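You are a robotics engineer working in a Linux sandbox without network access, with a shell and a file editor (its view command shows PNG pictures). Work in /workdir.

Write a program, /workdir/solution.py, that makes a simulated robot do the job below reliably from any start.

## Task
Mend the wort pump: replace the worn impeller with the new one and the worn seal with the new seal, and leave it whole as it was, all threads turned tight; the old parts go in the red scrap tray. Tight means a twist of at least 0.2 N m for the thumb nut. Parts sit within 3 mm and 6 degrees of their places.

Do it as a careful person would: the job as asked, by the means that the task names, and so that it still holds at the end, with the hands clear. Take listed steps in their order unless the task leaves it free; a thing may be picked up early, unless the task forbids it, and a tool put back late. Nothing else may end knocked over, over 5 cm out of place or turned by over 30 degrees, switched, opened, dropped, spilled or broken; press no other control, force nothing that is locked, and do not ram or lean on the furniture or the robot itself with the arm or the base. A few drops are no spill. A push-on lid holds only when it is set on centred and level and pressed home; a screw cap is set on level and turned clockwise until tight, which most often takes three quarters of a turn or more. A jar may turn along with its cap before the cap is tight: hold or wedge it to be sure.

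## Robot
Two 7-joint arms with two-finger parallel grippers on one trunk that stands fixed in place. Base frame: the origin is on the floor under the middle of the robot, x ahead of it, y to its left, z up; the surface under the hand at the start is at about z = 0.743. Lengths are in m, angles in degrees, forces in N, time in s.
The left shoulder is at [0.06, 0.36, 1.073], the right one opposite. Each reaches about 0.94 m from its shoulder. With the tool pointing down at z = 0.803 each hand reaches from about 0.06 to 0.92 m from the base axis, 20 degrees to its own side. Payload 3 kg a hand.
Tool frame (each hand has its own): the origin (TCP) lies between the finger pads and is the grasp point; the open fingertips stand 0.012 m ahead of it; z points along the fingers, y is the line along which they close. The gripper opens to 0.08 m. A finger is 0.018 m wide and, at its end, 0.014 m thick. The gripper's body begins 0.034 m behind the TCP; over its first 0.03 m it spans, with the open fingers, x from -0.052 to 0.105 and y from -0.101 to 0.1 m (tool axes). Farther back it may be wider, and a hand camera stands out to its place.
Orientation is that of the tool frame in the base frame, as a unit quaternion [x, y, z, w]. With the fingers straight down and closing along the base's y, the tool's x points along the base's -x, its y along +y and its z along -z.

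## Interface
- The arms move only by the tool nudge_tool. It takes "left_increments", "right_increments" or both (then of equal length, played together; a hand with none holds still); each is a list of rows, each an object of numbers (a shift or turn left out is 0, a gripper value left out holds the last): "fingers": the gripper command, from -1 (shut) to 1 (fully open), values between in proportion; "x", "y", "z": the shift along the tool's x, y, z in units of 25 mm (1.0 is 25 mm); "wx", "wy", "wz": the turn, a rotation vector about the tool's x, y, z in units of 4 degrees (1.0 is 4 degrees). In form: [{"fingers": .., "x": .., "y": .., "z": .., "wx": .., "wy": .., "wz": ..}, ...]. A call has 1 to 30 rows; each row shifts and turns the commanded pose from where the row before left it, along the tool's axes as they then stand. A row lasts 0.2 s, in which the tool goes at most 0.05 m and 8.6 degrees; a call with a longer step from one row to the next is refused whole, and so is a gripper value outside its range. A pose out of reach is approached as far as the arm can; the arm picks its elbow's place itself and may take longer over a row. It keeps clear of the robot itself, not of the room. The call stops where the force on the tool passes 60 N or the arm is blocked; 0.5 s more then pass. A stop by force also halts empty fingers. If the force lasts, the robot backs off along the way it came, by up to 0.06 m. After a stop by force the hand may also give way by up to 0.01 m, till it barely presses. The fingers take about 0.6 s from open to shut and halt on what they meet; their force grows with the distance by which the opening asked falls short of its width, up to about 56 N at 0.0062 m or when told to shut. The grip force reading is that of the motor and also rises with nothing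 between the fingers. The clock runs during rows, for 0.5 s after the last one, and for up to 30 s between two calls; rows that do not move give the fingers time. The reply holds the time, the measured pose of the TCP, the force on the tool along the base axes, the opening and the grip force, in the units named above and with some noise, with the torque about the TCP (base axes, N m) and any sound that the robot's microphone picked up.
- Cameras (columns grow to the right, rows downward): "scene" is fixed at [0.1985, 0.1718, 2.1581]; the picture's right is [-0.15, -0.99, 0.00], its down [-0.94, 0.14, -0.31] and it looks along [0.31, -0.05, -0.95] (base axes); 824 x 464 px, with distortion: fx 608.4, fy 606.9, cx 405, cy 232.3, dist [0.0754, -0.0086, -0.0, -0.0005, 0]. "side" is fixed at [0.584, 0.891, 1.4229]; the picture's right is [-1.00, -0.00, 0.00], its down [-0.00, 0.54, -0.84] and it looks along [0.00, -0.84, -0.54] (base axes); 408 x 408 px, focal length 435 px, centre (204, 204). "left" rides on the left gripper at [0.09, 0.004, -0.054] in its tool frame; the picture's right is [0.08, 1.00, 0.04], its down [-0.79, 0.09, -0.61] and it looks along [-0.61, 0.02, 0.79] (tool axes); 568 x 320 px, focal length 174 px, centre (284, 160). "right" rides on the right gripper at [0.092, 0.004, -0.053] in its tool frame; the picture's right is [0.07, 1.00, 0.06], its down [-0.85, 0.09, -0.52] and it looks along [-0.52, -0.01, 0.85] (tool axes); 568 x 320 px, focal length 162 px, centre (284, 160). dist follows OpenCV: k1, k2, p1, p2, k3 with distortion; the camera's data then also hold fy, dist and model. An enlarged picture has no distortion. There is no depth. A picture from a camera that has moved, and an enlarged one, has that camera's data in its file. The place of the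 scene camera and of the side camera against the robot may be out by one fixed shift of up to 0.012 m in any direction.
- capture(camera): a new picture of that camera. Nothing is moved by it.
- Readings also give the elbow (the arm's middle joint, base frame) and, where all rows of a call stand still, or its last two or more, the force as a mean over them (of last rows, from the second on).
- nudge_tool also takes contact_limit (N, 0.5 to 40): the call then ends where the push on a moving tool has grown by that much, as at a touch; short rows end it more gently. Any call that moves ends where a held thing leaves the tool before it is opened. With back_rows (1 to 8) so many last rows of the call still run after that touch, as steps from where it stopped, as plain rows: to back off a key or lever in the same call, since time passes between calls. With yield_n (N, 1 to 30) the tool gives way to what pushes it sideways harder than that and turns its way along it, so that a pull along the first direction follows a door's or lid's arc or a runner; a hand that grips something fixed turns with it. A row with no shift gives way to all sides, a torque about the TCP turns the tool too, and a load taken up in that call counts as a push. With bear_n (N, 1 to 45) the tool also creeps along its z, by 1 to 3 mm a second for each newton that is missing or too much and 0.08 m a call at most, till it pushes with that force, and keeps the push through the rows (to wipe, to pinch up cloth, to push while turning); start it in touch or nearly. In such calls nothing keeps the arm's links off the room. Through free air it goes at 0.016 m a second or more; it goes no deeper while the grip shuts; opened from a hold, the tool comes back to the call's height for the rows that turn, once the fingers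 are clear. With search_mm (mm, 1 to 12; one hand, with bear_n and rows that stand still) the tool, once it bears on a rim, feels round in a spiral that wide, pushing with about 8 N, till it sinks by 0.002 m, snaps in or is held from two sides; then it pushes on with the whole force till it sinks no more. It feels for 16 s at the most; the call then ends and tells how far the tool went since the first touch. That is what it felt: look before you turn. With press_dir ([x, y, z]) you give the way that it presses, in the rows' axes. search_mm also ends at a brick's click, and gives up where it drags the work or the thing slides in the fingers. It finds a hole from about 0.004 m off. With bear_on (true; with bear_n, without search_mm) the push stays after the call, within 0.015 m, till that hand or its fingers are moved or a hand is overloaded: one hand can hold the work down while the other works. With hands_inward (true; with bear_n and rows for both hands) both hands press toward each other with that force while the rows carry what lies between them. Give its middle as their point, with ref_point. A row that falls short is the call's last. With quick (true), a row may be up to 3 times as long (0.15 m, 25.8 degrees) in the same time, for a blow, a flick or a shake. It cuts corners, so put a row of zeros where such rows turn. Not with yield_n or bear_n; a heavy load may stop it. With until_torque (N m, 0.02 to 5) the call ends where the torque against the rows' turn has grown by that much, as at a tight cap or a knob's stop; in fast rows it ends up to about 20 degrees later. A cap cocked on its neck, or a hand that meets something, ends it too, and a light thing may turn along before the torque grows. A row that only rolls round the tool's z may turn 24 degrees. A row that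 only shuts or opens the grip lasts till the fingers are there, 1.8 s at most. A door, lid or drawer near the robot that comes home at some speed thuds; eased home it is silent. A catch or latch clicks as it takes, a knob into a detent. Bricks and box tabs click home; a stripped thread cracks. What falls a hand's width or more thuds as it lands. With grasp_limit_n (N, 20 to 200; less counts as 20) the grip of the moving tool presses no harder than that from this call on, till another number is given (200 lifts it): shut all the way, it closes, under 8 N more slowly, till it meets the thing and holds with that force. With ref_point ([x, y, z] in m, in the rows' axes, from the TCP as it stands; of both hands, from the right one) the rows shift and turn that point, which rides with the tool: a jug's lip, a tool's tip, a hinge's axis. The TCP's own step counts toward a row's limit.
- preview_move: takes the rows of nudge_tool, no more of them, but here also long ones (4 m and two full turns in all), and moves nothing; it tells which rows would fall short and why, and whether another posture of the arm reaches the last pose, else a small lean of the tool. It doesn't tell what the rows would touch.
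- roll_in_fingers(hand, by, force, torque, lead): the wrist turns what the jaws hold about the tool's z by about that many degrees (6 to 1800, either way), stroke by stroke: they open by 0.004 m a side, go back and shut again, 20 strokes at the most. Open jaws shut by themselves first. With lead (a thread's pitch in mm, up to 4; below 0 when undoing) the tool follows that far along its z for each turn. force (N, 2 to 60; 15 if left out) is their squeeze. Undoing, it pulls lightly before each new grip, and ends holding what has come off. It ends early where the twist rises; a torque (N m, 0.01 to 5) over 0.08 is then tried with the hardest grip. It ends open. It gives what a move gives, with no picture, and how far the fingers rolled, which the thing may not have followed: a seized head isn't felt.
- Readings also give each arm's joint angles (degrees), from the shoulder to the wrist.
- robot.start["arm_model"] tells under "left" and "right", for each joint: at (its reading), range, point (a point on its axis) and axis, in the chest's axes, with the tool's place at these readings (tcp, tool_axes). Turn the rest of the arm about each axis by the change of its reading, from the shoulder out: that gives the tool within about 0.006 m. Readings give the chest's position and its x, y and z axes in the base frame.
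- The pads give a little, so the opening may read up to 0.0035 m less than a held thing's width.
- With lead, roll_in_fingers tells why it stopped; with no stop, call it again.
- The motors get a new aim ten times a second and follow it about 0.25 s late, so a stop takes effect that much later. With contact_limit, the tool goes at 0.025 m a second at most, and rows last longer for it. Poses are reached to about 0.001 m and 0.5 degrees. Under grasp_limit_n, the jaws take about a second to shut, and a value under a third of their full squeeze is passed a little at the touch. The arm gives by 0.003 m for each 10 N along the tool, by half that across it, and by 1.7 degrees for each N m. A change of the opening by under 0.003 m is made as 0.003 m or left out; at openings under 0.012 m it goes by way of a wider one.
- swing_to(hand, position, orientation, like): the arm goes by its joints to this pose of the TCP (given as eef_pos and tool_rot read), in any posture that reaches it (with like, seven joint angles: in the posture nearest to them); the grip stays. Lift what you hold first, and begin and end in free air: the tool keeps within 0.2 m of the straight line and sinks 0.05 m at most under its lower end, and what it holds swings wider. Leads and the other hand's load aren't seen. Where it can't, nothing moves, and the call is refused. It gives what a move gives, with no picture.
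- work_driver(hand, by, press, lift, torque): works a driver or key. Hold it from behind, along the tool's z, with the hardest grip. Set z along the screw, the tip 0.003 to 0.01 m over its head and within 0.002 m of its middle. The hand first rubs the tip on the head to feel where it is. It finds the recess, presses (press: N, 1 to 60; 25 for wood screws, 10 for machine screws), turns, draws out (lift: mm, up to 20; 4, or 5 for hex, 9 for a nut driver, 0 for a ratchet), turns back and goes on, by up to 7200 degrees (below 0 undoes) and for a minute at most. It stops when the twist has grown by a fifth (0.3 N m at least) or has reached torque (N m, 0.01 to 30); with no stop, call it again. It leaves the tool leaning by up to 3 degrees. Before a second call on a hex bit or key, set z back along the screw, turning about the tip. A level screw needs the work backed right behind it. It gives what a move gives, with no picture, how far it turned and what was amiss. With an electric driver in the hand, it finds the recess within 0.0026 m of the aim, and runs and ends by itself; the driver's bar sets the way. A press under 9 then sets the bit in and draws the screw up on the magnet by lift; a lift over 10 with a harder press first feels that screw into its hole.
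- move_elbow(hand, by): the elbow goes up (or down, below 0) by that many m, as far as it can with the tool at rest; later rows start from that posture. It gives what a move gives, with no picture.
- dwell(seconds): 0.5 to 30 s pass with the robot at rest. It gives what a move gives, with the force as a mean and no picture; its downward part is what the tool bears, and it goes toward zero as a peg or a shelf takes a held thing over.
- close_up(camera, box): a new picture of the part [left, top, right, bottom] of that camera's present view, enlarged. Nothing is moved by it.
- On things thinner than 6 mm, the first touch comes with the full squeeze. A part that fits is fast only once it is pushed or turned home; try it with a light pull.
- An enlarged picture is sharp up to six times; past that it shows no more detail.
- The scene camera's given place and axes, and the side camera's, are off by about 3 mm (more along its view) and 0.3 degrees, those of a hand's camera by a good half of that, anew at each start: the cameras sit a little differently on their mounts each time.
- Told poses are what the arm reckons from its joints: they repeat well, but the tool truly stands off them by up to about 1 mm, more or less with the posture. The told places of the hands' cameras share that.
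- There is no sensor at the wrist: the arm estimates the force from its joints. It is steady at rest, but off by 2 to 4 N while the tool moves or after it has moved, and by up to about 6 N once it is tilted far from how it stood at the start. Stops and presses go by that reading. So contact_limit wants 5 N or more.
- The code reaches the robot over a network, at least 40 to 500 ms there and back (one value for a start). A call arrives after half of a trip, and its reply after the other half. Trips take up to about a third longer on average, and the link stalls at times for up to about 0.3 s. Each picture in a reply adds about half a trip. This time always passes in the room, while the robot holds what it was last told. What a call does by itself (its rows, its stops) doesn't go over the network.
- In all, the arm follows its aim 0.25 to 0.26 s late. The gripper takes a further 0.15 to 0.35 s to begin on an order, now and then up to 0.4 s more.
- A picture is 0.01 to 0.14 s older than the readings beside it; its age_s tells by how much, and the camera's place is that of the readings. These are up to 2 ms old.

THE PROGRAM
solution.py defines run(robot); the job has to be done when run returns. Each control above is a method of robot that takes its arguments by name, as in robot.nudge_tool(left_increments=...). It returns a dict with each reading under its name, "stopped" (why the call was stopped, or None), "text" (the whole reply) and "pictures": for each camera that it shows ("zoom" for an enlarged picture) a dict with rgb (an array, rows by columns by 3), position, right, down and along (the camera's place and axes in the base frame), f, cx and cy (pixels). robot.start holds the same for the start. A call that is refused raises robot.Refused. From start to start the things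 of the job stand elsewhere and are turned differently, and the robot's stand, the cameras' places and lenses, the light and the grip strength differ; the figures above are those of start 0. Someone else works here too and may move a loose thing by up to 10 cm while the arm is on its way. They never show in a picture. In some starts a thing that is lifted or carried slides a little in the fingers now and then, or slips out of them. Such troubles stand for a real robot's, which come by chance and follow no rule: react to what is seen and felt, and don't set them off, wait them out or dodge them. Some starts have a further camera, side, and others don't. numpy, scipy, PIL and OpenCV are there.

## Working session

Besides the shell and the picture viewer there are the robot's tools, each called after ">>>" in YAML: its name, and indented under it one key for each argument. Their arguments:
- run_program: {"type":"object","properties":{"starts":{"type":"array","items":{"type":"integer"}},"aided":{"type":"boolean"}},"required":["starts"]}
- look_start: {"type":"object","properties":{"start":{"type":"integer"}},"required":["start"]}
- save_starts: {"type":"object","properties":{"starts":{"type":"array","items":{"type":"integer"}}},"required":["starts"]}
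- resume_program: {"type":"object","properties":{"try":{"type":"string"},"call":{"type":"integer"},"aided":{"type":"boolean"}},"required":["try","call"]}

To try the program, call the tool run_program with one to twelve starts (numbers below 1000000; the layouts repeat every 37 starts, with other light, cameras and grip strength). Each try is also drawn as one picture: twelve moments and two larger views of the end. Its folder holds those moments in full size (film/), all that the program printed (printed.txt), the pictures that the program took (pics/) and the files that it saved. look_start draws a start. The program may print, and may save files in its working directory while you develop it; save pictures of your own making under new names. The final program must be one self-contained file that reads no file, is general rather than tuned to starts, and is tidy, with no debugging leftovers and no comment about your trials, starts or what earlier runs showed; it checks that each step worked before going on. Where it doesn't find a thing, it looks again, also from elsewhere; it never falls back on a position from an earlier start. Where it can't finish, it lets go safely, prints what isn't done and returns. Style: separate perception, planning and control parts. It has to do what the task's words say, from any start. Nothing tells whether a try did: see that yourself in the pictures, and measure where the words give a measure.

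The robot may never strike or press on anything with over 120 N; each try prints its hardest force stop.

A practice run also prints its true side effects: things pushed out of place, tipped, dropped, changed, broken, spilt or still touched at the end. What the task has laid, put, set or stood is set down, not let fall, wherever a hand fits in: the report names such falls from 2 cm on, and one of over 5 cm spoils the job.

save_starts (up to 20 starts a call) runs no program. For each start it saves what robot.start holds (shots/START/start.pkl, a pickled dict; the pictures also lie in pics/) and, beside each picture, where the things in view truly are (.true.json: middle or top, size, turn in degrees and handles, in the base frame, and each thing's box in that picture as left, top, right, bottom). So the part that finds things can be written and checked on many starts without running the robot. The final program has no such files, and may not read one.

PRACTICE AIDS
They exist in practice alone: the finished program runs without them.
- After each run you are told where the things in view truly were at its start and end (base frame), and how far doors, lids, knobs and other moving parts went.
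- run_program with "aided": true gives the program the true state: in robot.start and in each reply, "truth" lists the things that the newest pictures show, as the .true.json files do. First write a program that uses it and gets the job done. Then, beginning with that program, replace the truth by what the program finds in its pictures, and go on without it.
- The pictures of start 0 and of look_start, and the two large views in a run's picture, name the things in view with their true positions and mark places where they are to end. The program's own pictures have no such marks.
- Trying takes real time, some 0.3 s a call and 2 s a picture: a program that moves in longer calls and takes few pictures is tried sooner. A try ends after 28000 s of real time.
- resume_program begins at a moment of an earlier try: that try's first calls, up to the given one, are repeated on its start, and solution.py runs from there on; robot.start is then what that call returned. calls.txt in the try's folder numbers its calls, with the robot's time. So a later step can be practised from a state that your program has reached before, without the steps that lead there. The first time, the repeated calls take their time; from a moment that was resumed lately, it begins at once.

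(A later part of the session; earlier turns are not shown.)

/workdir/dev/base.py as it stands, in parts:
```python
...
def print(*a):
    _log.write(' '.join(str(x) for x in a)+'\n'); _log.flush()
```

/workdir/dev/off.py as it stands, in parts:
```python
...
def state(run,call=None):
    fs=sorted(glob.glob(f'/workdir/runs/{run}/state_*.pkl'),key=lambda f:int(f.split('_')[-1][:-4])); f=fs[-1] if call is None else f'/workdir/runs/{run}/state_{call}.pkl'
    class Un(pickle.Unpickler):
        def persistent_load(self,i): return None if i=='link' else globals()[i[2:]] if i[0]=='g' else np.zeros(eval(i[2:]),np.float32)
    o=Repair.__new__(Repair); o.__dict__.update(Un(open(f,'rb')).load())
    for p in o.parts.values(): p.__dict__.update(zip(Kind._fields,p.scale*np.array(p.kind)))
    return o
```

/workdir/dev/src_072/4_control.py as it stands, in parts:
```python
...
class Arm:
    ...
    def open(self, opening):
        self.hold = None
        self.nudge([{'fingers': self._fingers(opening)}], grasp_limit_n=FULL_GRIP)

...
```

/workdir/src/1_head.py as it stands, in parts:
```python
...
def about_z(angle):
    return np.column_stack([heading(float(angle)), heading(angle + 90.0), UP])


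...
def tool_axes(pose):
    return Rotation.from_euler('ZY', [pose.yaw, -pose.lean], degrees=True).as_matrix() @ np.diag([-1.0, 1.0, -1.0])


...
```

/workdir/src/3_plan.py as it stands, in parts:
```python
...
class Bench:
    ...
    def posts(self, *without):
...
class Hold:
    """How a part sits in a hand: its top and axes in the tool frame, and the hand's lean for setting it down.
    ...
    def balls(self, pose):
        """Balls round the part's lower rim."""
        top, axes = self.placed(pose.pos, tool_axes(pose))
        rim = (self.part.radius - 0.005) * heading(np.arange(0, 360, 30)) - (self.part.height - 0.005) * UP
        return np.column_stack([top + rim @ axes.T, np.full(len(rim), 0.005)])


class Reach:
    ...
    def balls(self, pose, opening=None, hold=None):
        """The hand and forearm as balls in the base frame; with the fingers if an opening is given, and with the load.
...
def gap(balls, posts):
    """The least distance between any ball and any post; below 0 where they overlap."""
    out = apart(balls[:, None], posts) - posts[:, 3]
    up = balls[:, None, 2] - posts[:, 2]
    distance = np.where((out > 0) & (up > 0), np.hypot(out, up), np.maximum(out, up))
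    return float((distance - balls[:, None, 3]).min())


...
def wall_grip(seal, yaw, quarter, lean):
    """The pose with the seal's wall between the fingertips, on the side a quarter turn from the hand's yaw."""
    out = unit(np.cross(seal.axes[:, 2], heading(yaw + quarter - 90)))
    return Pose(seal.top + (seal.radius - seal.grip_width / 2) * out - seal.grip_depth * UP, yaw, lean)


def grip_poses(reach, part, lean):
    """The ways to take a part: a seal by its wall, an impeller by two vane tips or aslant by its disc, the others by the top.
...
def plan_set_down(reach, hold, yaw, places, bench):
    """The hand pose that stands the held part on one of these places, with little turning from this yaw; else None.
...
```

```bash
cd /workdir && cat src/6_job.py; cat dev/t_tray.py; cat dev/mk.sh; cat dev/s.sh
```

```text
TIGHT = 0.3         # the twist that a tight nut must bear, in N m: more than is asked, since the reading is rough
LIGHT, FIRM = 0.008, 0.027      # how far the hand lags behind its aim in a light push and in a firm one
NUT_GRIP = 30       # the squeeze for running a nut down: the pads slip before the thread is strained, in N


class Repair:
    """The steps of the job."""

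    def __init__(self, robot):
        self.hands = Handler(robot)
        self.parts = {}

    bench = property(lambda self: self.hands.bench)
    pump = property(lambda self: self.bench.pump)
    fitter = property(lambda self: self.hands.fitter)

    def steps(self):
        nuts = [f'nut {number}' for number in (1, 2, 3)]
        return ([('survey the table', self.survey)]
                + [(f'take {nut} off', self.remove_nut, nut) for nut in nuts]
                + [('take the cover off', self.remove_cover),
                   ('scrap the worn impeller', self.scrap_impeller), ('scrap the worn seal', self.scrap_seal),
                   ('fit the new impeller', self.fit_impeller), ('fit the new seal', self.fit_seal),
                   ('put the cover on', self.fit_cover)]
                + [(f'put {nut} on', self.fit_nut, nut) for nut in nuts]
                + [('tighten the nuts', self.tighten, nuts), ('draw the hands back', self.hands.rest)])

    def survey(self):
        self.hands.calibrate()
        knobs = self.hands.survey()
        bench, pump = self.bench, self.pump
        impeller_seat, seal_seat = Seat(pump.axis(IMPELLER_Z), pump.outlet + 23), Seat(pump.axis(SEAT_Z + SEAL.height), 0.0)
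        parts = [(f'nut {index + 1}', NUT, Seat(top, 0.0)) for index, top in enumerate(knobs)]
        parts += [('cover', COVER, Seat(pump.axis(COVER_Z), pump.outlet)),
                  ('worn impeller', IMPELLER, impeller_seat), ('worn seal', SEAL, seal_seat)]
        bench.parts = [Part(name, kind, pump.scale, seat, fitted=True) for name, kind, seat in parts]
        for part in (Part('new impeller', IMPELLER, pump.scale, impeller_seat), Part('new seal', SEAL, pump.scale, seal_seat)):
            self.hands.search(part)
            bench.adopt(part)
        self.parts = {part.name: part for part in bench.parts}

    # ---- Nuts

    def reach_for_nut(self, nut, undoing):
        """Plan the strokes and bring the open fingers round the knob, ready for the first."""
        strokes = plan_strokes(self.hands.reaches(self.fitter), nut.top, self.bench.posts(nut))
        arm = self.hands.arms[strokes.reach.side]
        grip = Pose(nut.top - nut.grip_depth * UP, strokes.low if undoing else strokes.high, strokes.lean)
        self.hands.go(arm, raised(grip, 0.035), nut.grip_width + 0.008)
        arm.move(raised(grip, 0.02))
        if arm.creep(raised(grip, 0.004)):
            raise Trouble(f'the fingers did not get round {nut.name}')
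        return arm, strokes

    @staticmethod
    def surround_nut(arm, nut, yaw):
        """Turn the open fingers back to this yaw and lower them round the knob."""
        if arm.aim.yaw != yaw:
            arm.roll(yaw)
        arm.move(arm.aim._replace(pos=nut.top - nut.grip_depth * UP))

    @staticmethod
    def grip_nut(arm, nut, force):
        if abs(arm.shut(force) - nut.grip_width) > 0.003:
            raise Trouble(f'{nut.name} is not between the fingers')
        nut.top = arm.centred(nut.top)

    @staticmethod
    def release_nut(arm, nut):
        """Returns the twist that the nut bore: by so much the reading falls as the fingers open."""
        nut.top, twist = arm.centred(nut.top), arm.twist
        arm.open(nut.grip_width + 0.008)
        twist -= arm.twist
        arm.fly([arm.aim._replace(pos=nut.top + 0.003 * UP)])
        return twist

    def remove_nut(self, name):
        nut, entered = self.parts[name], self.pump.axis(NUT_ENTERED_Z)[2]
        if not nut.fitted:
            return
        arm, (_, _, low, high) = self.reach_for_nut(nut, True)
        for _ in range(int(12 * 360 / (high - low))):
            self.surround_nut(arm, nut, low)
            self.grip_nut(arm, nut, FULL_GRIP)
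            rise = np.clip(entered - nut.top[2], 0, PITCH * (high - low) / 360)
            arm.roll(high, rise)
            nut.top = nut.top + rise * UP
            if arm.push(-0.004) and arm.push(-0.008):
                break
            self.release_nut(arm, nut)
        else:
            raise Trouble(f'{name} does not come off')
        nut.seat = Seat(at(nut.top, entered), 0.0)
        nut.top, nut.fitted = arm.pos + nut.grip_depth * UP, False
        arm.hold = Hold(nut, arm.pos, arm.axes)
        arm.move(raised(arm.aim, 0.025))
        self.hands.gauge(arm)
        self.hands.park(arm, [arm.reach])

    def fit_nut(self, name):
        nut = self.parts[name]
        seat = nut.seat.top
        if not nut.fitted:
            reach, lean, _, high = plan_strokes(self.hands.reaches(self.fitter), seat, self.bench.posts(nut))
            arm = self.hands.arms[reach.side]
            self.hands.bring(nut, arm, lean)
            self.hands.go(arm, raised(arm.hold.pose_for(seat, high), 0.06))
            self.hands.gauge(arm)
            _, _, low, high = plan_strokes([reach], seat, self.bench.posts(nut), [arm.hold.lean])
            self.enter(arm, arm.hold.pose_for(seat, high), 0.003, 10)
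            arm.follow([raised(arm.hold.pose_for(nut.top, yaw), -0.002 - PITCH * (high - yaw) / 360)
                        for yaw in np.arange(high, low, -8)], until_torque=1.0)
            if arm.push(-0.008):
                raise Trouble(f'{name} did not catch its thread')
            nut.top, nut.axes, nut.fitted = seat - PITCH * (high - arm.aim.yaw) / 360 * UP, np.eye(3), True
            self.release_nut(arm, nut)
        self.wind_down(nut, nut.top[2] - self.pump.axis(NUT_SEATED_Z + 0.0015)[2], NUT_GRIP)

    def wind_down(self, nut, depth, force):
        """Turn a nut clockwise as far as would sink it by this depth. Returns the twist that it bore at the end."""
        arm, (_, _, low, high) = self.reach_for_nut(nut, False)
        count, twist = int(np.ceil(360 * depth / PITCH / (high - low))), 0.0
        for _ in range(count):
            self.surround_nut(arm, nut, high)
            self.grip_nut(arm, nut, force)
            arm.roll(high - 360 * depth / PITCH / count, -depth / count)
            nut.top = at(nut.top, max(nut.top[2] - depth / count, self.pump.axis(NUT_SEATED_Z)[2]))
            twist = self.release_nut(arm, nut)
        return twist

    def feel_gaps(self, nuts):
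        """How far each nut stands above the cover, by touching their tops and the cover's."""
        tops = [part.top for part in [self.parts['cover']] + nuts]
        lean = least_lean(self.fitter.reach, tops)
        inlet, *heights = (self.hands.feel_height(self.fitter, [top], lean) for top in tops)
        for nut, height in zip(nuts, heights):
            nut.top = at(nut.top, height)
        return np.array(heights) - inlet + (COVER_Z - NUT_SEATED_Z) * self.pump.scale

    def tighten(self, names):
        """Bring the nuts to one height and go round them a little at a time, until each has twice borne the twist.

        A nut that got ahead of the others would tip the cover, and be forced back when they follow.
        """
        nuts = [self.parts[name] for name in names]
        gaps, proofs = self.feel_gaps(nuts), np.zeros(len(nuts))
        depths = gaps - min(gaps.min(), 0.0003)
        for lap in range(2 * TRIES):
            proofs += [self.wind_down(nut, depth, NUT_GRIP + 4 * lap) > TIGHT for nut, depth in zip(nuts, depths)]
            if proofs.min() >= 2:
                break
            depths = np.full(len(nuts), PITCH * (60 + 7 * lap) / 360)
        if proofs.min() < 2 or self.feel_gaps(nuts).max() > 0.0015:
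            raise Trouble('the nuts do not get tight on the cover')

    # ---- Cover and impeller

    def enter(self, arm, home, depth, force):
        """Lower the held part toward its home pose, feeling for the way in, until it is less than depth above it."""
        self.hands.go(arm, raised(home, depth + 0.02))
        arm.touch(raised(home, -0.004))
        if arm.pos[2] > home.pos[2] + depth:
            arm.push(0.003)
        if arm.pos[2] > home.pos[2] + depth:
            arm.feel_for_hole(force, 5)
        if not home.pos[2] - 0.003 < arm.pos[2] < home.pos[2] + depth:
            raise Trouble(f'the {arm.hold.part.name} does not find its way in')

    def press_home(self, home, opening, lag):
        """Press with the fingertips until the hand lags by so much at most. Returns whether it stalls at the home pose."""
        arm = self.fitter
        self.hands.go(arm, raised(home, 0.03), opening)
        arm.touch(home)
        stalled = arm.press(home.pos[2], lag)
        arm.move(raised(home, 0.03))
        return stalled

    def over_seat(self, part, period):
        """Carry the held part over its seat and see how it sits in the hand. Returns the hand's pose for home."""
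        arm, (top, yaw) = self.fitter, part.seat
        poses = [arm.hold.pose_for(top, turned) for turned in arm.reach.yaws(top, period, yaw - arm.hold.turn)]
        home = best_pose(arm.reach, poses, self.bench.posts(part), opening_for(part))
        if not home:
            raise Trouble(f'the {part.name} sits badly in the hand')
        self.hands.go(arm, raised(home, 0.07))
        self.hands.gauge(arm)
        return arm.hold.pose_for(top, home.yaw + wrap(yaw - arm.hold.turn - home.yaw, period))

    def cover_grip_cost(self, pose):
        """The camera should face the cover's three lugs, and the wrist must have that turn over the pump too."""
        turn = wrap(pose.yaw - self.parts['cover'].yaw)
        over = [Pose(self.pump.foot, yaw, 0.0) for yaw in self.fitter.reach.yaws(self.pump.foot, 360, self.pump.outlet + turn)]
        return abs(turn) / 60 if over and self.fitter.reach.strain(over[0]) < 0.93 else np.inf

    def draw_off(self, part, height, cost=None):
        """Grip a part of the pump and pull it straight up. If it was in its seat, the grip tells best where that is."""
        arm = self.hands.seize(part, self.fitter, cost=cost)
        if np.linalg.norm(part.top - part.seat.top) < 0.003:
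            part.seat = Seat(part.top, part.yaw)
        if arm.move(raised(arm.aim, height), step=0.004) or arm.aim.pos[2] - arm.pos[2] > 0.003:
            raise Trouble(f'the {part.name} does not come off')
        part.fitted = False
        return arm

    def expect(self, part):
        if not self.hands.look_on_pump(part):
            part.lost = True
            raise Trouble(f'the {part.name} was not seen on the pump')

    def remove_cover(self):
        if self.parts['cover'].fitted:
            arm = self.draw_off(self.parts['cover'], 0.035, self.cover_grip_cost)
            self.hands.park(arm, [arm.reach])

    def fit_cover(self):
        arm, cover = self.fitter, self.parts['cover']
        self.hands.bring(cover, arm, cost=self.cover_grip_cost)
        self.insert(cover, self.over_seat(cover, 360), 0.005, 20, 0.012)
        self.expect(cover)
        seated = apart(cover.top, cover.seat.top) < 0.003 or self.press_top(cover, LIGHT)
        if not seated or abs(wrap(cover.yaw - cover.seat.yaw)) > 10:
            raise Trouble('the cover does not sit as it did')

    def scrap_impeller(self):
        worn = self.parts['worn impeller']
        if worn.fitted:
            self.draw_off(worn, 0.08)
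            self.parts['new impeller'].seat = worn.seat
        self.hands.scrap(worn)

    def fit_impeller(self):
        impeller = self.parts['new impeller']
        if impeller.fitted:
            arm = self.draw_off(impeller, 0.08)
            self.hands.park(arm, [arm.reach])
        self.hands.bring(impeller, self.fitter)
        self.insert(impeller, self.over_seat(impeller, 60), impeller.height - 0.002, 30, FIRM)
        if not self.press_top(impeller, FIRM):
            raise Trouble('the new impeller is not home')

    def insert(self, part, home, depth, force, lag):
        """Enter the held part, push it home and let go."""
        arm = self.fitter
        self.enter(arm, home, depth, force)
        if not arm.press(home.pos[2], lag):
            raise Trouble(f'the {part.name} does not go home')
        self.hands.let_go(arm)
        part.top, part.axes, part.fitted = part.seat.top, about_z(part.yaw), True

    def press_top(self, part, lag):
        return self.press_home(Pose(part.seat.top + FINGERTIP * UP, self.fitter.aim.yaw, 0.0), 0.012, lag)

    # ---- Seals

    def over_spigot(self, across, height):
        """The fitter's pose with its fingertips at this height of the pump, either side of the axis in this direction."""
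        reach, point = self.fitter.reach, self.pump.axis(height) + FINGERTIP * UP
        return min((Pose(point, yaw, 0.0) for yaw in reach.yaws(point, 180, across + 90)), key=reach.strain)

    def grip_rim(self, seal, way, height):
        """Shut the fingers lightly on either side of the spigot. Returns whether the seal is between them."""
        arm, grip = self.fitter, self.over_spigot(way, height)
        self.hands.go(arm, raised(grip, 0.04), 2 * seal.radius + 0.01)
        return not arm.creep(grip) and abs(arm.shut(25) - 2 * seal.radius) < 0.004

    def lift_seal(self, seal):
        """Lift a seal off the spigot by its rim and leave it on top, off centre."""
        arm, way = self.fitter, self.pump.outlet + BETWEEN_STUDS[0]
        if self.grip_rim(seal, way, SEAT_Z + 0.001):
            arm.move(raised(arm.aim, 0.0105 * seal.scale), step=0.005)
            arm.move(shifted(arm.aim, 0.008 * heading(way)), step=0.005)
        self.hands.let_go(arm, 2 * seal.radius + 0.006)

    def shove_seal(self, seal):
        """Push a seal that hangs on the spigot farther off centre, until there is room for a finger inside its high side.

        If it catches, the finger lifts it a little.
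        """
        arm, way = self.fitter, bearing(seal.top - self.pump.foot)
        pose = self.over_spigot(way + 90, SPIGOT_Z + 0.002)
        start, end = (shifted(pose, (offset - seal.radius - 0.009) * heading(way))
                      for offset in (apart(seal.top, self.pump.foot) - 0.003, 0.0195 * seal.scale))
        self.hands.go(arm, raised(start, 0.03), 0.0)
        if not arm.creep(start):
            if arm.creep(end, 0.003):
                arm.move(shifted(arm.aim, 0.001 * heading(way) + 0.003 * UP), step=0.001)
                arm.creep(raised(end, 0.003), 0.003)
            arm.move(shifted(arm.aim, -0.002 * heading(way)))

    def pick_seal_off(self, seal):
        """Take a seal off the pump by its wall."""
        arm = self.fitter
        for _ in range(2 * TRIES):
            grip = plan_perched_grip(arm.reach, seal, self.bench)
            if grip:
                self.hands.go(arm, raised(grip, HOVER), opening_for(seal))
                if self.hands.grasp(arm, seal, grip):
                    seal.fitted = False
                    if not arm.creep(raised(arm.aim, 0.04)):
                        return
                    seal.fitted = True
                    self.hands.let_go(arm)
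            elif 0.005 < apart(seal.top, self.pump.foot):
                self.shove_seal(seal)
            else:
                self.lift_seal(seal)
            self.expect(seal)
        raise Trouble(f'the {seal.name} does not come off')

    def scrap_seal(self):
        worn = self.parts['worn seal']
        if worn.fitted:
            if not worn.felt:
                self.expect(worn)
            self.pick_seal_off(worn)
        self.hands.scrap(worn)

    def fit_seal(self):
        """Lay the seal on the pump, then coax it over the spigot according to how it is seen to lie."""
        seal, pressed = self.parts['new seal'], False
        if not seal.fitted:
            self.hands.bring(seal, self.fitter)
            self.lay_seal(seal)
        for _ in range(2 * TRIES):
            self.expect(seal)
            sunk = self.pump.axis(SPIGOT_Z)[2] - seal.foot[2]
            dip = seal.radius * np.sin(np.radians(seal.tilt))
            low = self.pump.between_studs(bearing(seal.top - self.pump.foot + seal.radius * seal.axes[:, 2]))
            if plan_perched_grip(self.fitter.reach, seal, self.bench):
                self.pick_seal_off(seal)
                self.lay_seal(seal)
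            elif seal.tilt > 5 and sunk + dip > 0.0035:
                self.right_seal(seal, low, min(sunk + dip - 0.003, 0.008))
            elif not self.press_seal(seal, low, FIRM if pressed and sunk - dip > 0.001 else LIGHT):
                self.centre_seal(seal, low)
                pressed = True
            elif not self.hands.look_on_pump(seal) or seal.tilt < 4:
                seal.top, seal.axes = seal.seat.top, np.eye(3)
                return
        raise Trouble('the new seal does not go home')

    def lay_seal(self, seal):
        """Lower the seal round the impeller as far as the finger inside it can go, and let it slide down."""
        arm, impeller = self.fitter, self.parts['new impeller']
        top = impeller.top + (FINGERTIP + 0.0008 + seal.grip_depth) * UP
        poses = [arm.hold.pose_for(top, yaw) for yaw in arm.reach.yaws(top, 10)]
        pose = best_pose(arm.reach, poses, self.pump_studs(), 0.012)
        if not pose:
            raise Trouble('the new seal sits badly in the hand')
        self.hands.go(arm, raised(pose, 0.025))
        self.hands.gauge(arm)
        pose = arm.hold.pose_for(top, pose.yaw)
        arm.move(raised(pose, 0.012))
        arm.creep(pose._replace(pos=at(pose.pos, impeller.top[2] + FINGERTIP + 0.0008)))
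        self.hands.let_go(arm, 0.012)
        seal.top, seal.fitted = self.pump.axis(SPIGOT_Z), True

    def right_seal(self, seal, way, lift):
        """A seal that rides on the spigot's edge slips over it when a finger holds its low side to the spigot and lifts."""
        arm, centred = self.fitter, self.over_spigot(way, SEAT_Z + 0.001)
        start, pressed = shifted(centred, at(seal.top - self.pump.foot, 0)), shifted(centred, -0.0085 * heading(way))
        self.hands.go(arm, raised(start, 0.035), 2 * seal.radius + 0.012)
        if not arm.creep(start):
            corners = [start, pressed, raised(pressed, lift), raised(centred, lift)]
            arm.follow([pose for a, b in zip(corners, corners[1:]) for pose in line(a, b, 0.001, 8) + [b]])

    def centre_seal(self, seal, way):
        """Take a seal that lies on top of the spigot by its rim and rub it round until it slips down."""
        if self.grip_rim(seal, way, SPIGOT_Z - 0.004):
            self.fitter.stir(0.003, 0.0025)
        self.hands.let_go(self.fitter, 2 * seal.radius + 0.008)

    def press_seal(self, seal, way, lag):
        """Press on the seal's wall in two directions. Returns whether it is home in both."""
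        return all(self.press_home(self.over_spigot(across, SEAT_Z + SEAL.height), 2 * seal.radius - seal.grip_width, lag)
                   for across in (way, self.pump.between_studs(way + 90)))

    def pump_studs(self):
        return np.column_stack([self.pump.studs(STUD_Z), np.full(3, 0.003)])


def run(robot):
    repair = Repair(robot)
    hands, steps, setbacks = repair.hands, repair.steps(), []
    while steps and len(setbacks) < TRIES and not any(isinstance(setback, Missing) for setback in setbacks):
        setback = (setbacks and attempt(hands.recover)) or attempt(*steps[0][1:])
        steps, setbacks = (steps, setbacks + [setback]) if setback else (steps[1:], [])
    if not steps:
        print('The pump is mended.')
        return
    for action in (hands.free_hands, hands.lower_loads, hands.rest) if hands.bench else ():
        attempt(action)
    print('Not done: ' + ', '.join(step[0] for step in steps) + '.')
exec(open('/workdir/dev/off.py').read())
o=state('074_start45'); h=o.hands; b=o.bench; p=o.parts['worn seal']; r=h.arms['right'].reach; p.axes=np.eye(3)
print(o.parts['worn impeller'].top, tray_places(b.tray)[3])
for l in (12,20,26,32):
  for q in (-90,90):
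    g=wall_grip(p,105,q,l); hold=Hold(p,g.pos,tool_axes(g)); hold.lean=l
    ps=[hold.pose_for(pl+0.005*UP,y) for pl in tray_places(b.tray)[3:] for y in r.yaws(pl,15)]
    best=max(ps,key=r.slack); print(l,q,round(r.slack(best),3),best.yaw,r.allows(best),round(gap(r.balls(best,0.02,hold),b.posts(p)),3))
import glob
for s in range(37):
    T=json.load(open(glob.glob(f'shots/{s}/pics/*scene*.true.json')[0])); T=T['things'] if isinstance(T,dict) else T
    t=[x for x in T if x['name']=='scrap tray']
    if t: print(s, round(float(apart(t[0]['top'],(0.06,-0.36))),2),end=' | ')
cd /workdir; cat src/*.py dev/harness.py > solution.py; [ -n "$1" ] && printf '%s\n' "$1" >> solution.py; python3 -m py_compile solution.py; python3 -m pyflakes solution.py 2>/dev/null | head
# s.sh RUNPREFIX : summary
for r in /workdir/runs/$1*; do echo "## $(basename $r) $(tail -1 $r/log.txt | cut -c1-50)"; grep -E "TROUBLE|CRASH|Error|TEXT|REFUSED|feel_gaps|False|!MOVED" $r/log.txt | grep -v "False.*search\|heard: thud\|MOVED worn seal\|MOVED new seal" | sed 's/  */ /g; s/\[ /[/g; s/ \]/]/g; s/ mv \[0. 0. 0.\]//; s/^ *\([0-9]*\) [0-9]* /\1 /' | cut -c1-${W:-110} | head -${N:-12}; done
```

```bash
cd /workdir && cat src/4_control.py; cat dev/off.py; cat dev/ed.py
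```

```text
# ======================================================================================================
# Control
# ======================================================================================================

FULL_GRIP = 200
TOUCH = 7       # the push that counts as a touch, in N


class Link:
    """Passes calls to the robot and keeps the newest readings."""

    def __init__(self, robot):
        self.robot, self.readings = robot, dict(robot.start)

    def call(self, name, **arguments):
        try:
            reply = getattr(self.robot, name)(**arguments)
        except self.robot.Refused as refusal:
            raise Refusal(f'{name} was refused: {refusal}') from refusal
        self.readings.update(reply)
        return reply


class Arm:
    """Moves one hand. Rows add to the commanded pose, which is not read out, so it is tracked here as the aim."""

    def __init__(self, link, side):
        self.link, self.side = link, side
        chest = np.array(link.readings['chest position'])
        self.reach = Reach(side, chest + link.readings['arm_model'][side]['point'][0])
        self.hold = None
        self.take_aim()

    def _read(self, name):
        return np.array(self.link.readings[f'{self.side}_{name}'], float)

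    pos = property(lambda self: self._read('eef_pos'))
    axes = property(lambda self: Rotation.from_quat(self._read('tool_rot')).as_matrix())
    width = property(lambda self: float(self._read('width')))
    force = property(lambda self: self._read('ft_force'))
    twist = property(lambda self: self._read('torque')[2])

    @property
    def pose(self):
        """The measured pose; the last joint tells which whole turn the yaw is in."""
        axes = self.axes
        roll = self._read('joint angles')[6] * (1 if self.side == 'left' else -1)
        rough = bearing(self.pos - self.reach.shoulder) + roll
        return Pose(self.pos, rough + wrap(bearing(axes[:, 1]) - 90 - rough), lean_of(axes))

    def centred(self, point):
        """The point moved to midway between the fingers, where the middle of a gripped thing must be."""
        closing = heading(self.pose.yaw + 90)
        return point + closing * (closing @ (self.pos - point))

    def take_aim(self):
        """Reckon the next move from where the hand is measured to be."""
        self.aim, self._aim_axes, self._free_moves = self.pose, self.axes, 0
        if abs(self.aim.lean) < 2:
            self.aim = self.aim._replace(lean=0.0)

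    def _trim_aim(self):
        """In free air the hand stands at its aim, give or take friction: average that out over the moves."""
        error = self.pos - self.aim.pos
        self._free_moves = 1 if np.linalg.norm(error) > 0.002 else min(self._free_moves + 1, 8)
        turn = Rotation.from_matrix(self._aim_axes.T @ self.axes).as_rotvec()
        self.aim = shifted(self.aim, error / self._free_moves)
        self._aim_axes = self._aim_axes @ Rotation.from_rotvec(turn / self._free_moves).as_matrix()

    def nudge(self, rows, **options):
        return self._call('nudge_tool', **{f'{self.side}_increments': rows}, **options)

    def _call(self, name, **arguments):
        """Returns why the hand stopped short, or None."""
        reply = self.link.call(name, **arguments)
        stopped = reply['stopped'] or ('out of reach' if 'out of reach' in reply['text'] else None)
        if self.hold:
            part = self.hold.part
            part.top, part.axes = self.hold.placed(self.pos, self.axes)
            if 'left the tool' in (stopped or '') or self.width < 0.4 * part.grip_width:
                self.hold, part.lost = None, True
                self.take_aim()
                raise Trouble(f'the {part.name} slipped out of the fingers')
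        return stopped

    def _rows(self, poses):
        """The rows that lead from the aim through these poses."""
        rows, pos, axes = [], self.aim.pos, self._aim_axes
        for pose in poses:
            shift = axes.T @ (pose.pos - pos) / 0.025
            turn = Rotation.from_matrix(axes.T @ tool_axes(pose)).as_rotvec(degrees=True) / 4
            rows.append(dict(zip(('x', 'y', 'z', 'wx', 'wy', 'wz'), np.round([*shift, *turn], 6).tolist())))
            pos, axes = pose.pos, tool_axes(pose)
        return rows

    def _way(self, corners, step, turn):
        """Poses from corner to corner, as far as they are in reach."""
        return [self.reach.nearest(pose) for start, end in zip([self.aim] + corners, corners) for pose in line(start, end, step, turn)]

    def follow(self, poses, opening=None, **limits):
        """Go through the poses, a row each, with the fingers going to this opening. Returns why it stopped short, or None."""
        for first in range(0, len(poses), 30):
            rows, end = self._rows(poses[first:first + 30]), poses[:first + 30][-1]
            if opening is not None:
                rows[0]['fingers'] = self._fingers(opening)
            stopped = self.nudge(rows, **limits)
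            if stopped and "row's line" in stopped and np.linalg.norm(end.pos - self.aim.pos) > 0.001:
                way = unit(end.pos - self.aim.pos)
                self.aim = shifted(self.aim, way * (way @ (self.pos - self.aim.pos)))
            elif stopped:
                self.take_aim()
            if stopped:
                return stopped
            self.aim, self._aim_axes = end, tool_axes(end)
        return None

    def move(self, pose, step=0.01, turn=8, **options):
        return self.follow(line(self.aim, pose, step, turn), **options)

    def can_fly(self, corners):
        rows = self._rows(self._way(corners, 0.06, 24)[:30])
        return 'fall short' not in self.link.call('preview_move', **{f'{self.side}_increments': rows})['text']

    def fly(self, corners, opening=None):
        """Go through free air from corner to corner; gently with a load."""
        poses = self._way(corners, 0.018 if self.hold else 0.03, 8)
        stopped = self.follow(poses, opening)
        if stopped and np.linalg.norm(self.pos - poses[-1].pos) > 0.005:
            raise Trouble(f'the {self.side} hand was stopped on its way: {stopped}')
        self._trim_aim()

    def travel(self, up, over, goal, opening=None):
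        """Fly up, across and down. The joints take an empty hand a long way, which undoes the twist that rows give the arm."""
        if up.pos[2] > self.aim.pos[2] + 0.001:
            self.fly([up])
        if apart(up.pos, over.pos) > LONG_WAY and not self.hold:
            self._swing(self.reach.nearest(over))
        self.fly([over, goal], opening)

    def _swing(self, pose):
        """Go to the pose by the joints, if the robot finds a way."""
        try:
            stopped = self._call('swing_to', hand=self.side, position=pose.pos.tolist(),
                                 orientation=Rotation.from_matrix(tool_axes(pose)).as_quat().tolist(),
                                 like=[float(angle) for angle in self.reach.posture(pose)])
        except Refusal:
            return
        self.take_aim()
        if stopped:
            raise Trouble(f'the {self.side} hand was stopped on its way: {stopped}')

    def creep(self, pose, step=0.004):
        """Go slowly toward the pose. Returns whether something was met."""
        return bool(self.move(pose, step, contact_limit=TOUCH))

    def touch(self, pose):
        """Creep at a pace fit to meet something hard."""
        return self.creep(pose, 0.0018)

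    def roll(self, yaw, rise=0.0, **limits):
        """Turn about the vertical, rising evenly. Returns why the hand stopped short, or None."""
        end = raised(self.aim, rise)._replace(yaw=yaw)
        if self.aim.lean:
            return self.move(end, **limits)
        return self.follow([self.aim] + line(self.aim, end, 0.01, 22.5), **limits)

    def push(self, depth):
        """Aim this far below the present aim (above it if negative). Returns whether the hand goes along."""
        before, self._free_moves = self.pos[2], 0
        self.move(raised(self.aim, -depth), step=0.003)
        return (before - self.pos[2]) / depth > 0.55

    def press(self, z, most):
        """Push down until the hand stalls at about height z. Returns whether it does before it lags by most."""
        while self.pos[2] - self.aim.pos[2] < most:
            before = self.pos[2]
            self.push(np.clip(min(before - z, most - before + self.aim.pos[2]), 0.003, 0.009))
            if before - self.pos[2] < 0.0007 and self.pos[2] < z + 0.002 and self.pos[2] - self.aim.pos[2] > 0.005:
                return self.pos[2] > z - 0.0025
        return False

    def ease(self):
        """Stop pushing or pulling."""
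        self.move(self.aim._replace(pos=at(self.aim.pos, self.pos[2])))

    def stir(self, depth, radius):
        """Aim this much lower and circle in a widening spiral, so that what the fingers hold slips onto its seat."""
        middle = raised(self.aim, -depth)
        self.follow([shifted(middle, share * radius * heading(1080 * share)) for share in np.linspace(0.15, 1, 24)] + [middle])

    def feel_for_hole(self, force, reach_mm):
        """Bear down and feel round in a spiral until the held part sinks."""
        down = -self.axes[2]
        self.nudge([{'x': 0.0}] * 2, bear_n=force, search_mm=reach_mm, press_dir=down.tolist())
        self.take_aim()

    @staticmethod
    def _fingers(opening):
        return float(np.clip(opening / 0.04 - 1, -1, 1))

    def open(self, opening):
        self.hold = None
        self.nudge([{'fingers': self._fingers(opening)}], grasp_limit_n=FULL_GRIP)

    def shut(self, force=FULL_GRIP):
        """Returns the width of what is held."""
        self.nudge([{'fingers': -1.0}], grasp_limit_n=force)
        return self.width


class Camera:
    """Takes pictures with the scene camera, or with the one on an arm's hand."""

    def __init__(self, link, name, arm=None):
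        self.link, self.name, self.arm = link, name, arm
        self.error = np.zeros(3)        # true place less told place; of a hand's camera, in tool axes
        self._lessons = 0
        self.first, self._first_frame = self._view(link.robot.start['pictures'][name]), self._frame()

    def _frame(self):
        return (self.arm.pos, self.arm.axes) if self.arm else (np.zeros(3), np.eye(3))

    def _view(self, picture):
        pos, axes = self._frame()
        return View(picture, axes @ self.error, (pos, axes, self.arm.width) if self.arm else None)

    def learn(self, miss):
        """Take into the mean error that a thing was truly this far from where it was seen."""
        self._lessons += 1
        self.error = self.error + miss @ self._frame()[1] / self._lessons

    def whole(self):
        return self._view(self.link.call('capture', camera=self.name)['pictures'][self.name])

    def close(self, point, radius):
        """An enlarged view of what lies within radius of the point."""
        (pos, axes), (first_pos, first_axes) = self._frame(), self._first_frame
        point = first_pos + first_axes @ axes.T @ (point - pos)
        size = np.array(self.first.rgb.shape[1::-1])
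        half = np.minimum(max(radius * self.first.focal[0] / max(self.first.depth(point), 0.01), size[1] / 12), size / 2)
        middle = np.clip(self.first.pixels(point), half, size - half)
        box = np.round([*(middle - half), *(middle + half)]).astype(int).tolist()
        return self._view(self.link.call('close_up', camera=self.name, box=box)['pictures']['zoom'])


import glob,pickle,sys,os,time,json
import numpy as np, cv2
np.set_printoptions(suppress=True,precision=4,linewidth=200)
exec(''.join(open(f).read() for f in sorted(glob.glob('/workdir/src/*.py'))))
def load(f):
    d=pickle.load(open(f,'rb')); v=View.__new__(View); v.__dict__.update(d['view']); v.rgb=cv2.imdecode(v.rgb,1).astype(np.float32); d['view']=v; d['file']=f
    return v,d
def files(tag,runs='*'): return sorted(glob.glob(f'/workdir/runs/{runs}/v[0-9][0-9][0-9]_{tag}.pkl'))
def true_top(t): return np.array([*t['centre'][:2], t['foot_top_z'][1]])
def true_pump(T):
    nuts=np.array([t['centre'] for t in T['thumb nut']]); cv=T['pump cover'][0]
    table=T['new impeller'][0]['foot_top_z'][0]; k=(cv['foot_top_z'][1]-table)/COVER_Z
    if len(nuts)==3: foot=at((nuts-STUD_CIRCLE*k*heading(cv['yaw']+STUD_ANGLES).mean(0)).mean(0),table)
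    else: foot=at(cv['centre']-0.006*k*heading(cv['yaw']),table)
    return Pump(foot,k,cv['yaw'])
def run_pump(f): return true_pump(pickle.load(open(sorted(glob.glob(os.path.dirname(f)+'/v*_scene.pkl'))[0],'rb'))['truth'])
def name(f): return f.split('/')[-2].replace('_start','s')+'/'+f.split('/')[-1][1:4]
def sheet(ims,cols,w,labels=None,out='/workdir/view/a.png'):
    o=[]
    for i,im in enumerate(ims):
        im=np.clip(im,0,255).astype(np.uint8)
        if im.ndim==2: im=np.dstack([im]*3)
        im=cv2.resize(im[:,:,::-1],(w,int(im.shape[0]*w/im.shape[1])),interpolation=cv2.INTER_AREA if w<im.shape[1] else cv2.INTER_CUBIC)
        if labels: cv2.putText(im,str(labels[i]),(3,12),0,0.4,(0,255,255),1)
        o.append(im)
    rows=[]
    for i in range(0,len(o),cols):
        r=o[i:i+cols]; h=max(x.shape[0] for x in r)
        rows.append(np.hstack([np.pad(x,((0,h-x.shape[0]),(0,0),(0,0))) for x in r]+[np.zeros((h,w,3),np.uint8)]*(cols-len(r))))
    cv2.imwrite(out,np.vstack(rows))
def ortho(v,c,half,step):
    g=np.arange(-half,half+step/2,step); P=c+np.stack(np.meshgrid(g,g,[0.],indexing='ij'),-1)[:,:,0]
    u=v.pixels(P).astype(np.float32); return cv2.remap(v.rgb,u[...,0],u[...,1],cv2.INTER_LINEAR)
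def dots(im,v,P,col=(0,255,0)):
    for u in v.pixels(np.reshape(P,(-1,3))): 
        if 0<=u[0]<im.shape[1]-.5 and 0<=u[1]<im.shape[0]-.5: cv2.circle(im,(int(round(u[0])),int(round(u[1]))),1,col,-1)
    return im
def crop(v,P,size=400,gamma=0.7):
    u=v.pixels(P); m=(u.min(0)+u.max(0))/2; h=min(np.ptp(u,axis=0).max()*0.62,300); s=size/(2*h)
    im=cv2.warpAffine(255*(v.rgb/255)**gamma,np.array([[s,0,size/2-s*m[0]],[0,s,size/2-s*m[1]]]),(size,size),flags=cv2.INTER_CUBIC)
    for q,ok in zip((u-m)*s+size/2,v.shows(P)): cv2.circle(im,(int(round(q[0])),int(round(q[1]))),1,(0,255,0) if ok else (255,0,0),-1)
    return im
import functools
@functools.lru_cache(None)
def picmap(run):
    cs=[int(l.split()[0]) for l in open(run+'/calls.txt') if 'capture' in l or 'close_up' in l]
    fs=sorted([f for f in glob.glob(run+'/pics/*.png') if '/000_' not in f.split('pics')[1]],key=lambda f:int(os.path.basename(f).split('_')[0]))
    return dict(zip(cs[::-1],fs[::-1]))
def unplain(x,run):
    if isinstance(x,tuple) and len(x)==2 and isinstance(x[0],str) and x[0].startswith('@'):
        c=globals()[x[0][1:]]
        if c is View:
            v=View.__new__(View); v.__dict__.update(x[1]); n=v.call
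            fs=[f'{run}/pics/000_{v.cam}.png'] if n==0 else [picmap(run)[n]]
            v.file=fs[0]; v.rgb=cv2.imread(fs[0])[:,:,::-1].astype(np.float32); return v
        if issubclass(c,tuple):
            return min((NUT,COVER,IMPELLER,SEAL),key=lambda k:abs(k.radius-x[1][0])) if c is Kind else c(*[unplain(v,run) for v in x[1]])
        o=c.__new__(c); o.__dict__.update(unplain(x[1],run))
        if c is Part: o.__dict__.update(zip(Kind._fields,o.scale*np.array(o.kind)))
        return o
    if isinstance(x,dict): return {k:unplain(v,run) for k,v in x.items()}
    if isinstance(x,(list,tuple)): return type(x)(unplain(v,run) for v in x)
    return x
def recs(pat,fn=None,test=None):
    for run in sorted(glob.glob(f'/workdir/runs/{pat}')):
        if not os.path.exists(run+'/rec.pkl'): continue
        with open(run+'/rec.pkl','rb') as h:
            while True:
                try: r=pickle.load(h)
                except EOFError: break
                r['run']=run; r['name']=next((a[1]['name'] for a in r['args'] if isinstance(a,tuple) and isinstance(a[0],str) and a[0]=='@Part'),None); r['id']=run.split('/')[-1].replace('_start','s')+'/%d'%r['call']
                if (fn is None or r['fn'] in fn) and (test is None or test(r)):
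                    r['args']=unplain(r['args'],run); r['out']=unplain(r['out'],run); yield r
def tname(part): return 'thumb nut' if part.kind == NUT else 'pump cover' if part.kind == COVER else part.name
def tmid(t):
    c=np.array(t.get('centre',t.get('top')))
    return c-0.0063*heading(t['yaw']) if t['name']=='pump cover' and t['tilt']<10 else c
def serr(r,part,s):
    m=s.top-part.height/2*s.axes[:,2]; ts=r['truth'].get(tname(part))
    if not ts: return np.zeros(3)*np.nan,None
    t=min(ts,key=lambda t:np.linalg.norm(tmid(t)-m)); return ((m-tmid(t))*1000).round(1),t
def show(v,part,s,size=300):
    return crop(v,carried(outline_of(part)((v.place-s.top)@s.axes),s.top,s.axes)[:,0],size)
def state(run,call=None):
    fs=sorted(glob.glob(f'/workdir/runs/{run}/state_*.pkl'),key=lambda f:int(f.split('_')[-1][:-4])); f=fs[-1] if call is None else f'/workdir/runs/{run}/state_{call}.pkl'
    class Un(pickle.Unpickler):
        def persistent_load(self,i): return None if i=='link' else globals()[i[2:]] if i[0]=='g' else np.zeros(eval(i[2:]),np.float32)
    o=Repair.__new__(Repair); o.__dict__.update(Un(open(f,'rb')).load())
    for p in o.parts.values(): p.__dict__.update(zip(Kind._fields,p.scale*np.array(p.kind)))
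    return o
def sub(f,a,b):
    f='/workdir/'+f; s=open(f).read(); assert s.count(a)==1,(f,a,s.count(a)); open(f,'w').write(s.replace(a,b))
def between(f,a,b,new):
    f='/workdir/'+f; s=open(f).read(); assert s.count(a)==1,(f,a,s.count(a)); i=s.index(a); j=s.index(b,i+1) if b else len(s); open(f,'w').write(s[:i]+new+s[j:])
H,V,P,L,C,J,K='src/1_head.py','src/2a_view.py','src/2b_parts.py','src/3_plan.py','src/4_control.py','src/5_handling.py','src/6_job.py'
```

```bash
cd /workdir && python3 dev/t_tray.py; ls runs | tail -15; ls runs/074_start45; ls runs/074_start45/film
```

```text
[ 0.7739 -0.0728  0.7811] [ 0.8597 -0.0474  0.7404]
12 -90 -0.02 -15.0 False -0.013
12 90 -0.02 60.0 False -0.001
20 -90 -0.003 0.0 False -0.028
20 90 -0.003 45.0 False -0.009
26 -90 0.009 0.0 True -0.027
26 90 0.009 45.0 True -0.007
32 -90 0.018 0.0 False -0.026
32 90 0.018 45.0 False -0.006
0 0.68 | 1 0.63 | 2 0.75 | 3 0.69 | 4 0.59 | 5 0.7 | 6 0.7 | 7 0.7 | 8 0.81 | 9 0.69 | 10 0.64 | 11 0.72 | 12 0.6 | 13 0.57 | 14 0.51 | 15 0.74 | 16 0.54 | 17 0.6 | 18 0.62 | 19 0.63 | 20 0.68 | 21 0.61 | 22 0.56 | 23 0.66 | 24 0.68 | 25 0.68 | 26 0.61 | 27 0.73 | 28 0.59 | 29 0.71 | 30 0.79 | 31 0.62 | 32 0.71 | 33 0.67 | 34 0.72 | 35 0.75 | 36 0.51 | 073_start54
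073_start61
073_start64
074_start41
074_start42
074_start43
074_start45
074_start46
074_start47
074_start48
074_start49
074_start50
074_start51
074_start52
074_start53
calls.txt
film
film.png
log.txt
pics
printed.txt
raw.txt
rec.pkl
solution.py
state_0.pkl
state_157.pkl
state_221.pkl
state_240.pkl
state_279.pkl
state_37.pkl
state_468.pkl
state_631.pkl
state_794.pkl
state_93.pkl
state_957.pkl
00_0s.png
01_45s.png
02_88s.png
03_146s.png
04_232s.png
05_369s.png
06_608s.png
07_750s.png
08_926s.png
09_1140s.png
10_1403s.png
11_1675s.png
```

```bash
cd /workdir && cat > dev/t_tray2.py <<'E'
exec(open('/workdir/dev/off.py').read())
o=state('074_start45'); h=o.hands; b=o.bench; p=o.parts['worn seal']; r=h.arms['right'].reach; p.axes=np.eye(3); t=b.tray
print(t)
imp=o.parts['worn impeller']
for l in (0,12,20):
  for q in (-90,90):
    g=wall_grip(p,105,q,l); hold=Hold(p,g.pos,tool_axes(g))
    out=[]
    for al in np.arange(-0.06,0.061,0.015):
      for ac in (-0.025,0,0.025):
        pl=t.middle+about_z(t.yaw)@[al,ac,0]
        pose=plan_set_down(r,hold,30,[pl],b)
        if pose: out.append((round(al,3),ac,int(pose.yaw),round(gap(r.balls(pose,0.02,hold),b.posts(p)),3)))
    print('seal',l,q,out)
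p.top=p.seat.top
imp.top=np.array([0.5,-0.3,b.table_z+imp.height])
for l in (0,12,20,26):
    g=grip_poses(r,imp,l)[3]; hold=Hold(imp,g.pos,tool_axes(g))
    out=[]
    for al in np.arange(-0.06,0.061,0.015):
      for ac in (-0.025,0,0.025):
        pl=t.middle+about_z(t.yaw)@[al,ac,0]
        pose=plan_set_down(r,hold,30,[pl],b)
        if pose: out.append((round(al,3),ac,int(pose.yaw),round(gap(r.balls(pose,0.06,hold),b.posts(imp)),3)))
    print('imp',l,str(out).replace('np.float64',''))
for l in (0,12,20):
    g=wall_grip(p,105,90,l); hold=Hold(p,g.pos,tool_axes(g))
    out=[]
    for al in np.arange(-0.06,0.061,0.015):
      for ac in (-0.025,0,0.025):
        pl=t.middle+about_z(t.yaw)@[al,ac,0]
        pose=plan_set_down(r,hold,30,[pl],b)
        if pose: out.append((round(al,3),ac,int(pose.yaw),round(gap(r.balls(pose,0.02,hold),b.posts(p)),3)))
    print('seal empty',l,str(out).replace('np.float64',''))
E
python3 dev/t_tray2.py | sed 's/np.float64//g'
```

```text
Tray(middle=array([ 0.8163, -0.0605,  0.7404]), yaw=16.858407974243164, length=0.2064562439918518, width=0.1350274384021759)
seal 0 -90 []
seal 0 90 []
seal 12 -90 []
seal 12 90 []
seal 20 -90 []
seal 20 90 []
imp 0 [((-0.06), 0, 30, 0.015), ((-0.045), -0.025, 90, 0.007), ((-0.045), 0, 45, 0.017), ((-0.045), 0.025, 90, 0.007), ((-0.03), -0.025, 90, 0.015), ((-0.03), 0, 60, 0.023), ((-0.03), 0.025, 90, 0.014)]
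imp 12 [((-0.06), 0, 30, 0.015), ((-0.045), -0.025, 90, 0.007), ((-0.045), 0, 45, 0.016), ((-0.045), 0.025, 90, 0.008), ((-0.03), -0.025, 90, 0.014), ((-0.03), 0, 60, 0.021), ((-0.03), 0.025, 105, 0.015), ((-0.015), -0.025, 90, 0.014), ((-0.015), 0, 60, 0.021), ((-0.015), 0.025, 90, 0.012), ((0.0), -0.025, 75, 0.007), ((0.0), 0, 60, 0.022), ((0.015), 0, 45, 0.017)]
imp 20 [((-0.06), 0, 30, 0.015), ((-0.045), -0.025, 75, 0.008), ((-0.045), 0, 45, 0.016), ((-0.045), 0.025, 90, 0.008), ((-0.03), -0.025, 90, 0.014), ((-0.03), 0, 90, 0.021), ((-0.03), 0.025, -60, 0.014), ((-0.015), -0.025, 90, 0.014), ((-0.015), 0, 90, 0.021), ((-0.015), 0.025, 105, 0.01), ((0.0), -0.025, 90, 0.014), ((0.0), 0, 90, 0.021), ((0.0), 0.025, 90, 0.009), ((0.015), -0.025, 75, 0.009), ((0.015), 0, 75, 0.014), ((0.03), 0, 30, 0.015)]
imp 26 [((-0.06), 0, 30, 0.015), ((-0.045), -0.025, 75, 0.009), ((-0.045), 0, 30, 0.015), ((-0.045), 0.025, -45, 0.01), ((-0.03), -0.025, 90, 0.014), ((-0.03), 0, 105, 0.019), ((-0.03), 0.025, -60, 0.014), ((-0.015), -0.025, 90, 0.014), ((-0.015), 0, 90, 0.015), ((-0.015), 0.025, -45, 0.011), ((0.0), -0.025, 90, 0.014), ((0.0), 0, 90, 0.015), ((0.0), 0.025, -45, 0.011), ((0.015), -0.025, 75, 0.009), ((0.015), 0, 75, 0.006), ((0.03), 0, 30, 0.006), ((0.045), 0, 30, 0.015)]
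seal empty 0 [((-0.06), -0.025, 30, 0.008), ((-0.06), 0, -45, 0.009), ((-0.06), 0.025, -75, 0.009), ((-0.045), -0.025, 45, 0.008), ((-0.045), 0, -30, 0.014), ((-0.045), 0.025, 165, 0.009), ((-0.03), -0.025, 45, 0.008), ((-0.03), 0, 60, 0.012), ((-0.03), 0.025, 135, 0.009), ((-0.015), -0.025, 45, 0.009), ((-0.015), 0, 75, 0.017), ((-0.015), 0.025, 105, 0.009), ((0.0), -0.025, 75, 0.009), ((0.0), 0, 90, 0.017), ((0.0), 0.025, 105, 0.009)]
seal empty 12 [((-0.06), -0.025, 30, 0.008), ((-0.06), 0, -45, 0.009), ((-0.06), 0.025, -75, 0.009), ((-0.045), -0.025, 45, 0.008), ((-0.045), 0, -60, 0.014), ((-0.03), -0.025, 45, 0.008), ((-0.03), 0, 135, 0.011), ((-0.015), -0.025, 75, 0.009), ((-0.015), 0, 120, 0.014), ((0.0), -0.025, 75, 0.009), ((0.0), 0, 105, 0.013), ((0.015), -0.025, 75, 0.009), ((0.015), 0, 90, 0.005)]
seal empty 20 [((-0.06), -0.025, 15, 0.008), ((-0.06), 0, -45, 0.009), ((-0.06), 0.025, -60, 0.005), ((-0.045), -0.025, 45, 0.008), ((-0.045), 0, 45, 0.007), ((-0.03), -0.025, 30, 0.007), ((-0.03), 0, -45, 0.011), ((-0.015), -0.025, 75, 0.007), ((-0.015), 0, 120, 0.011), ((0.0), -0.025, 105, 0.009), ((0.0), 0, 105, 0.01), ((0.015), -0.025, 75, 0.007), ((0.03), -0.025, 75, 0.007)]
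```

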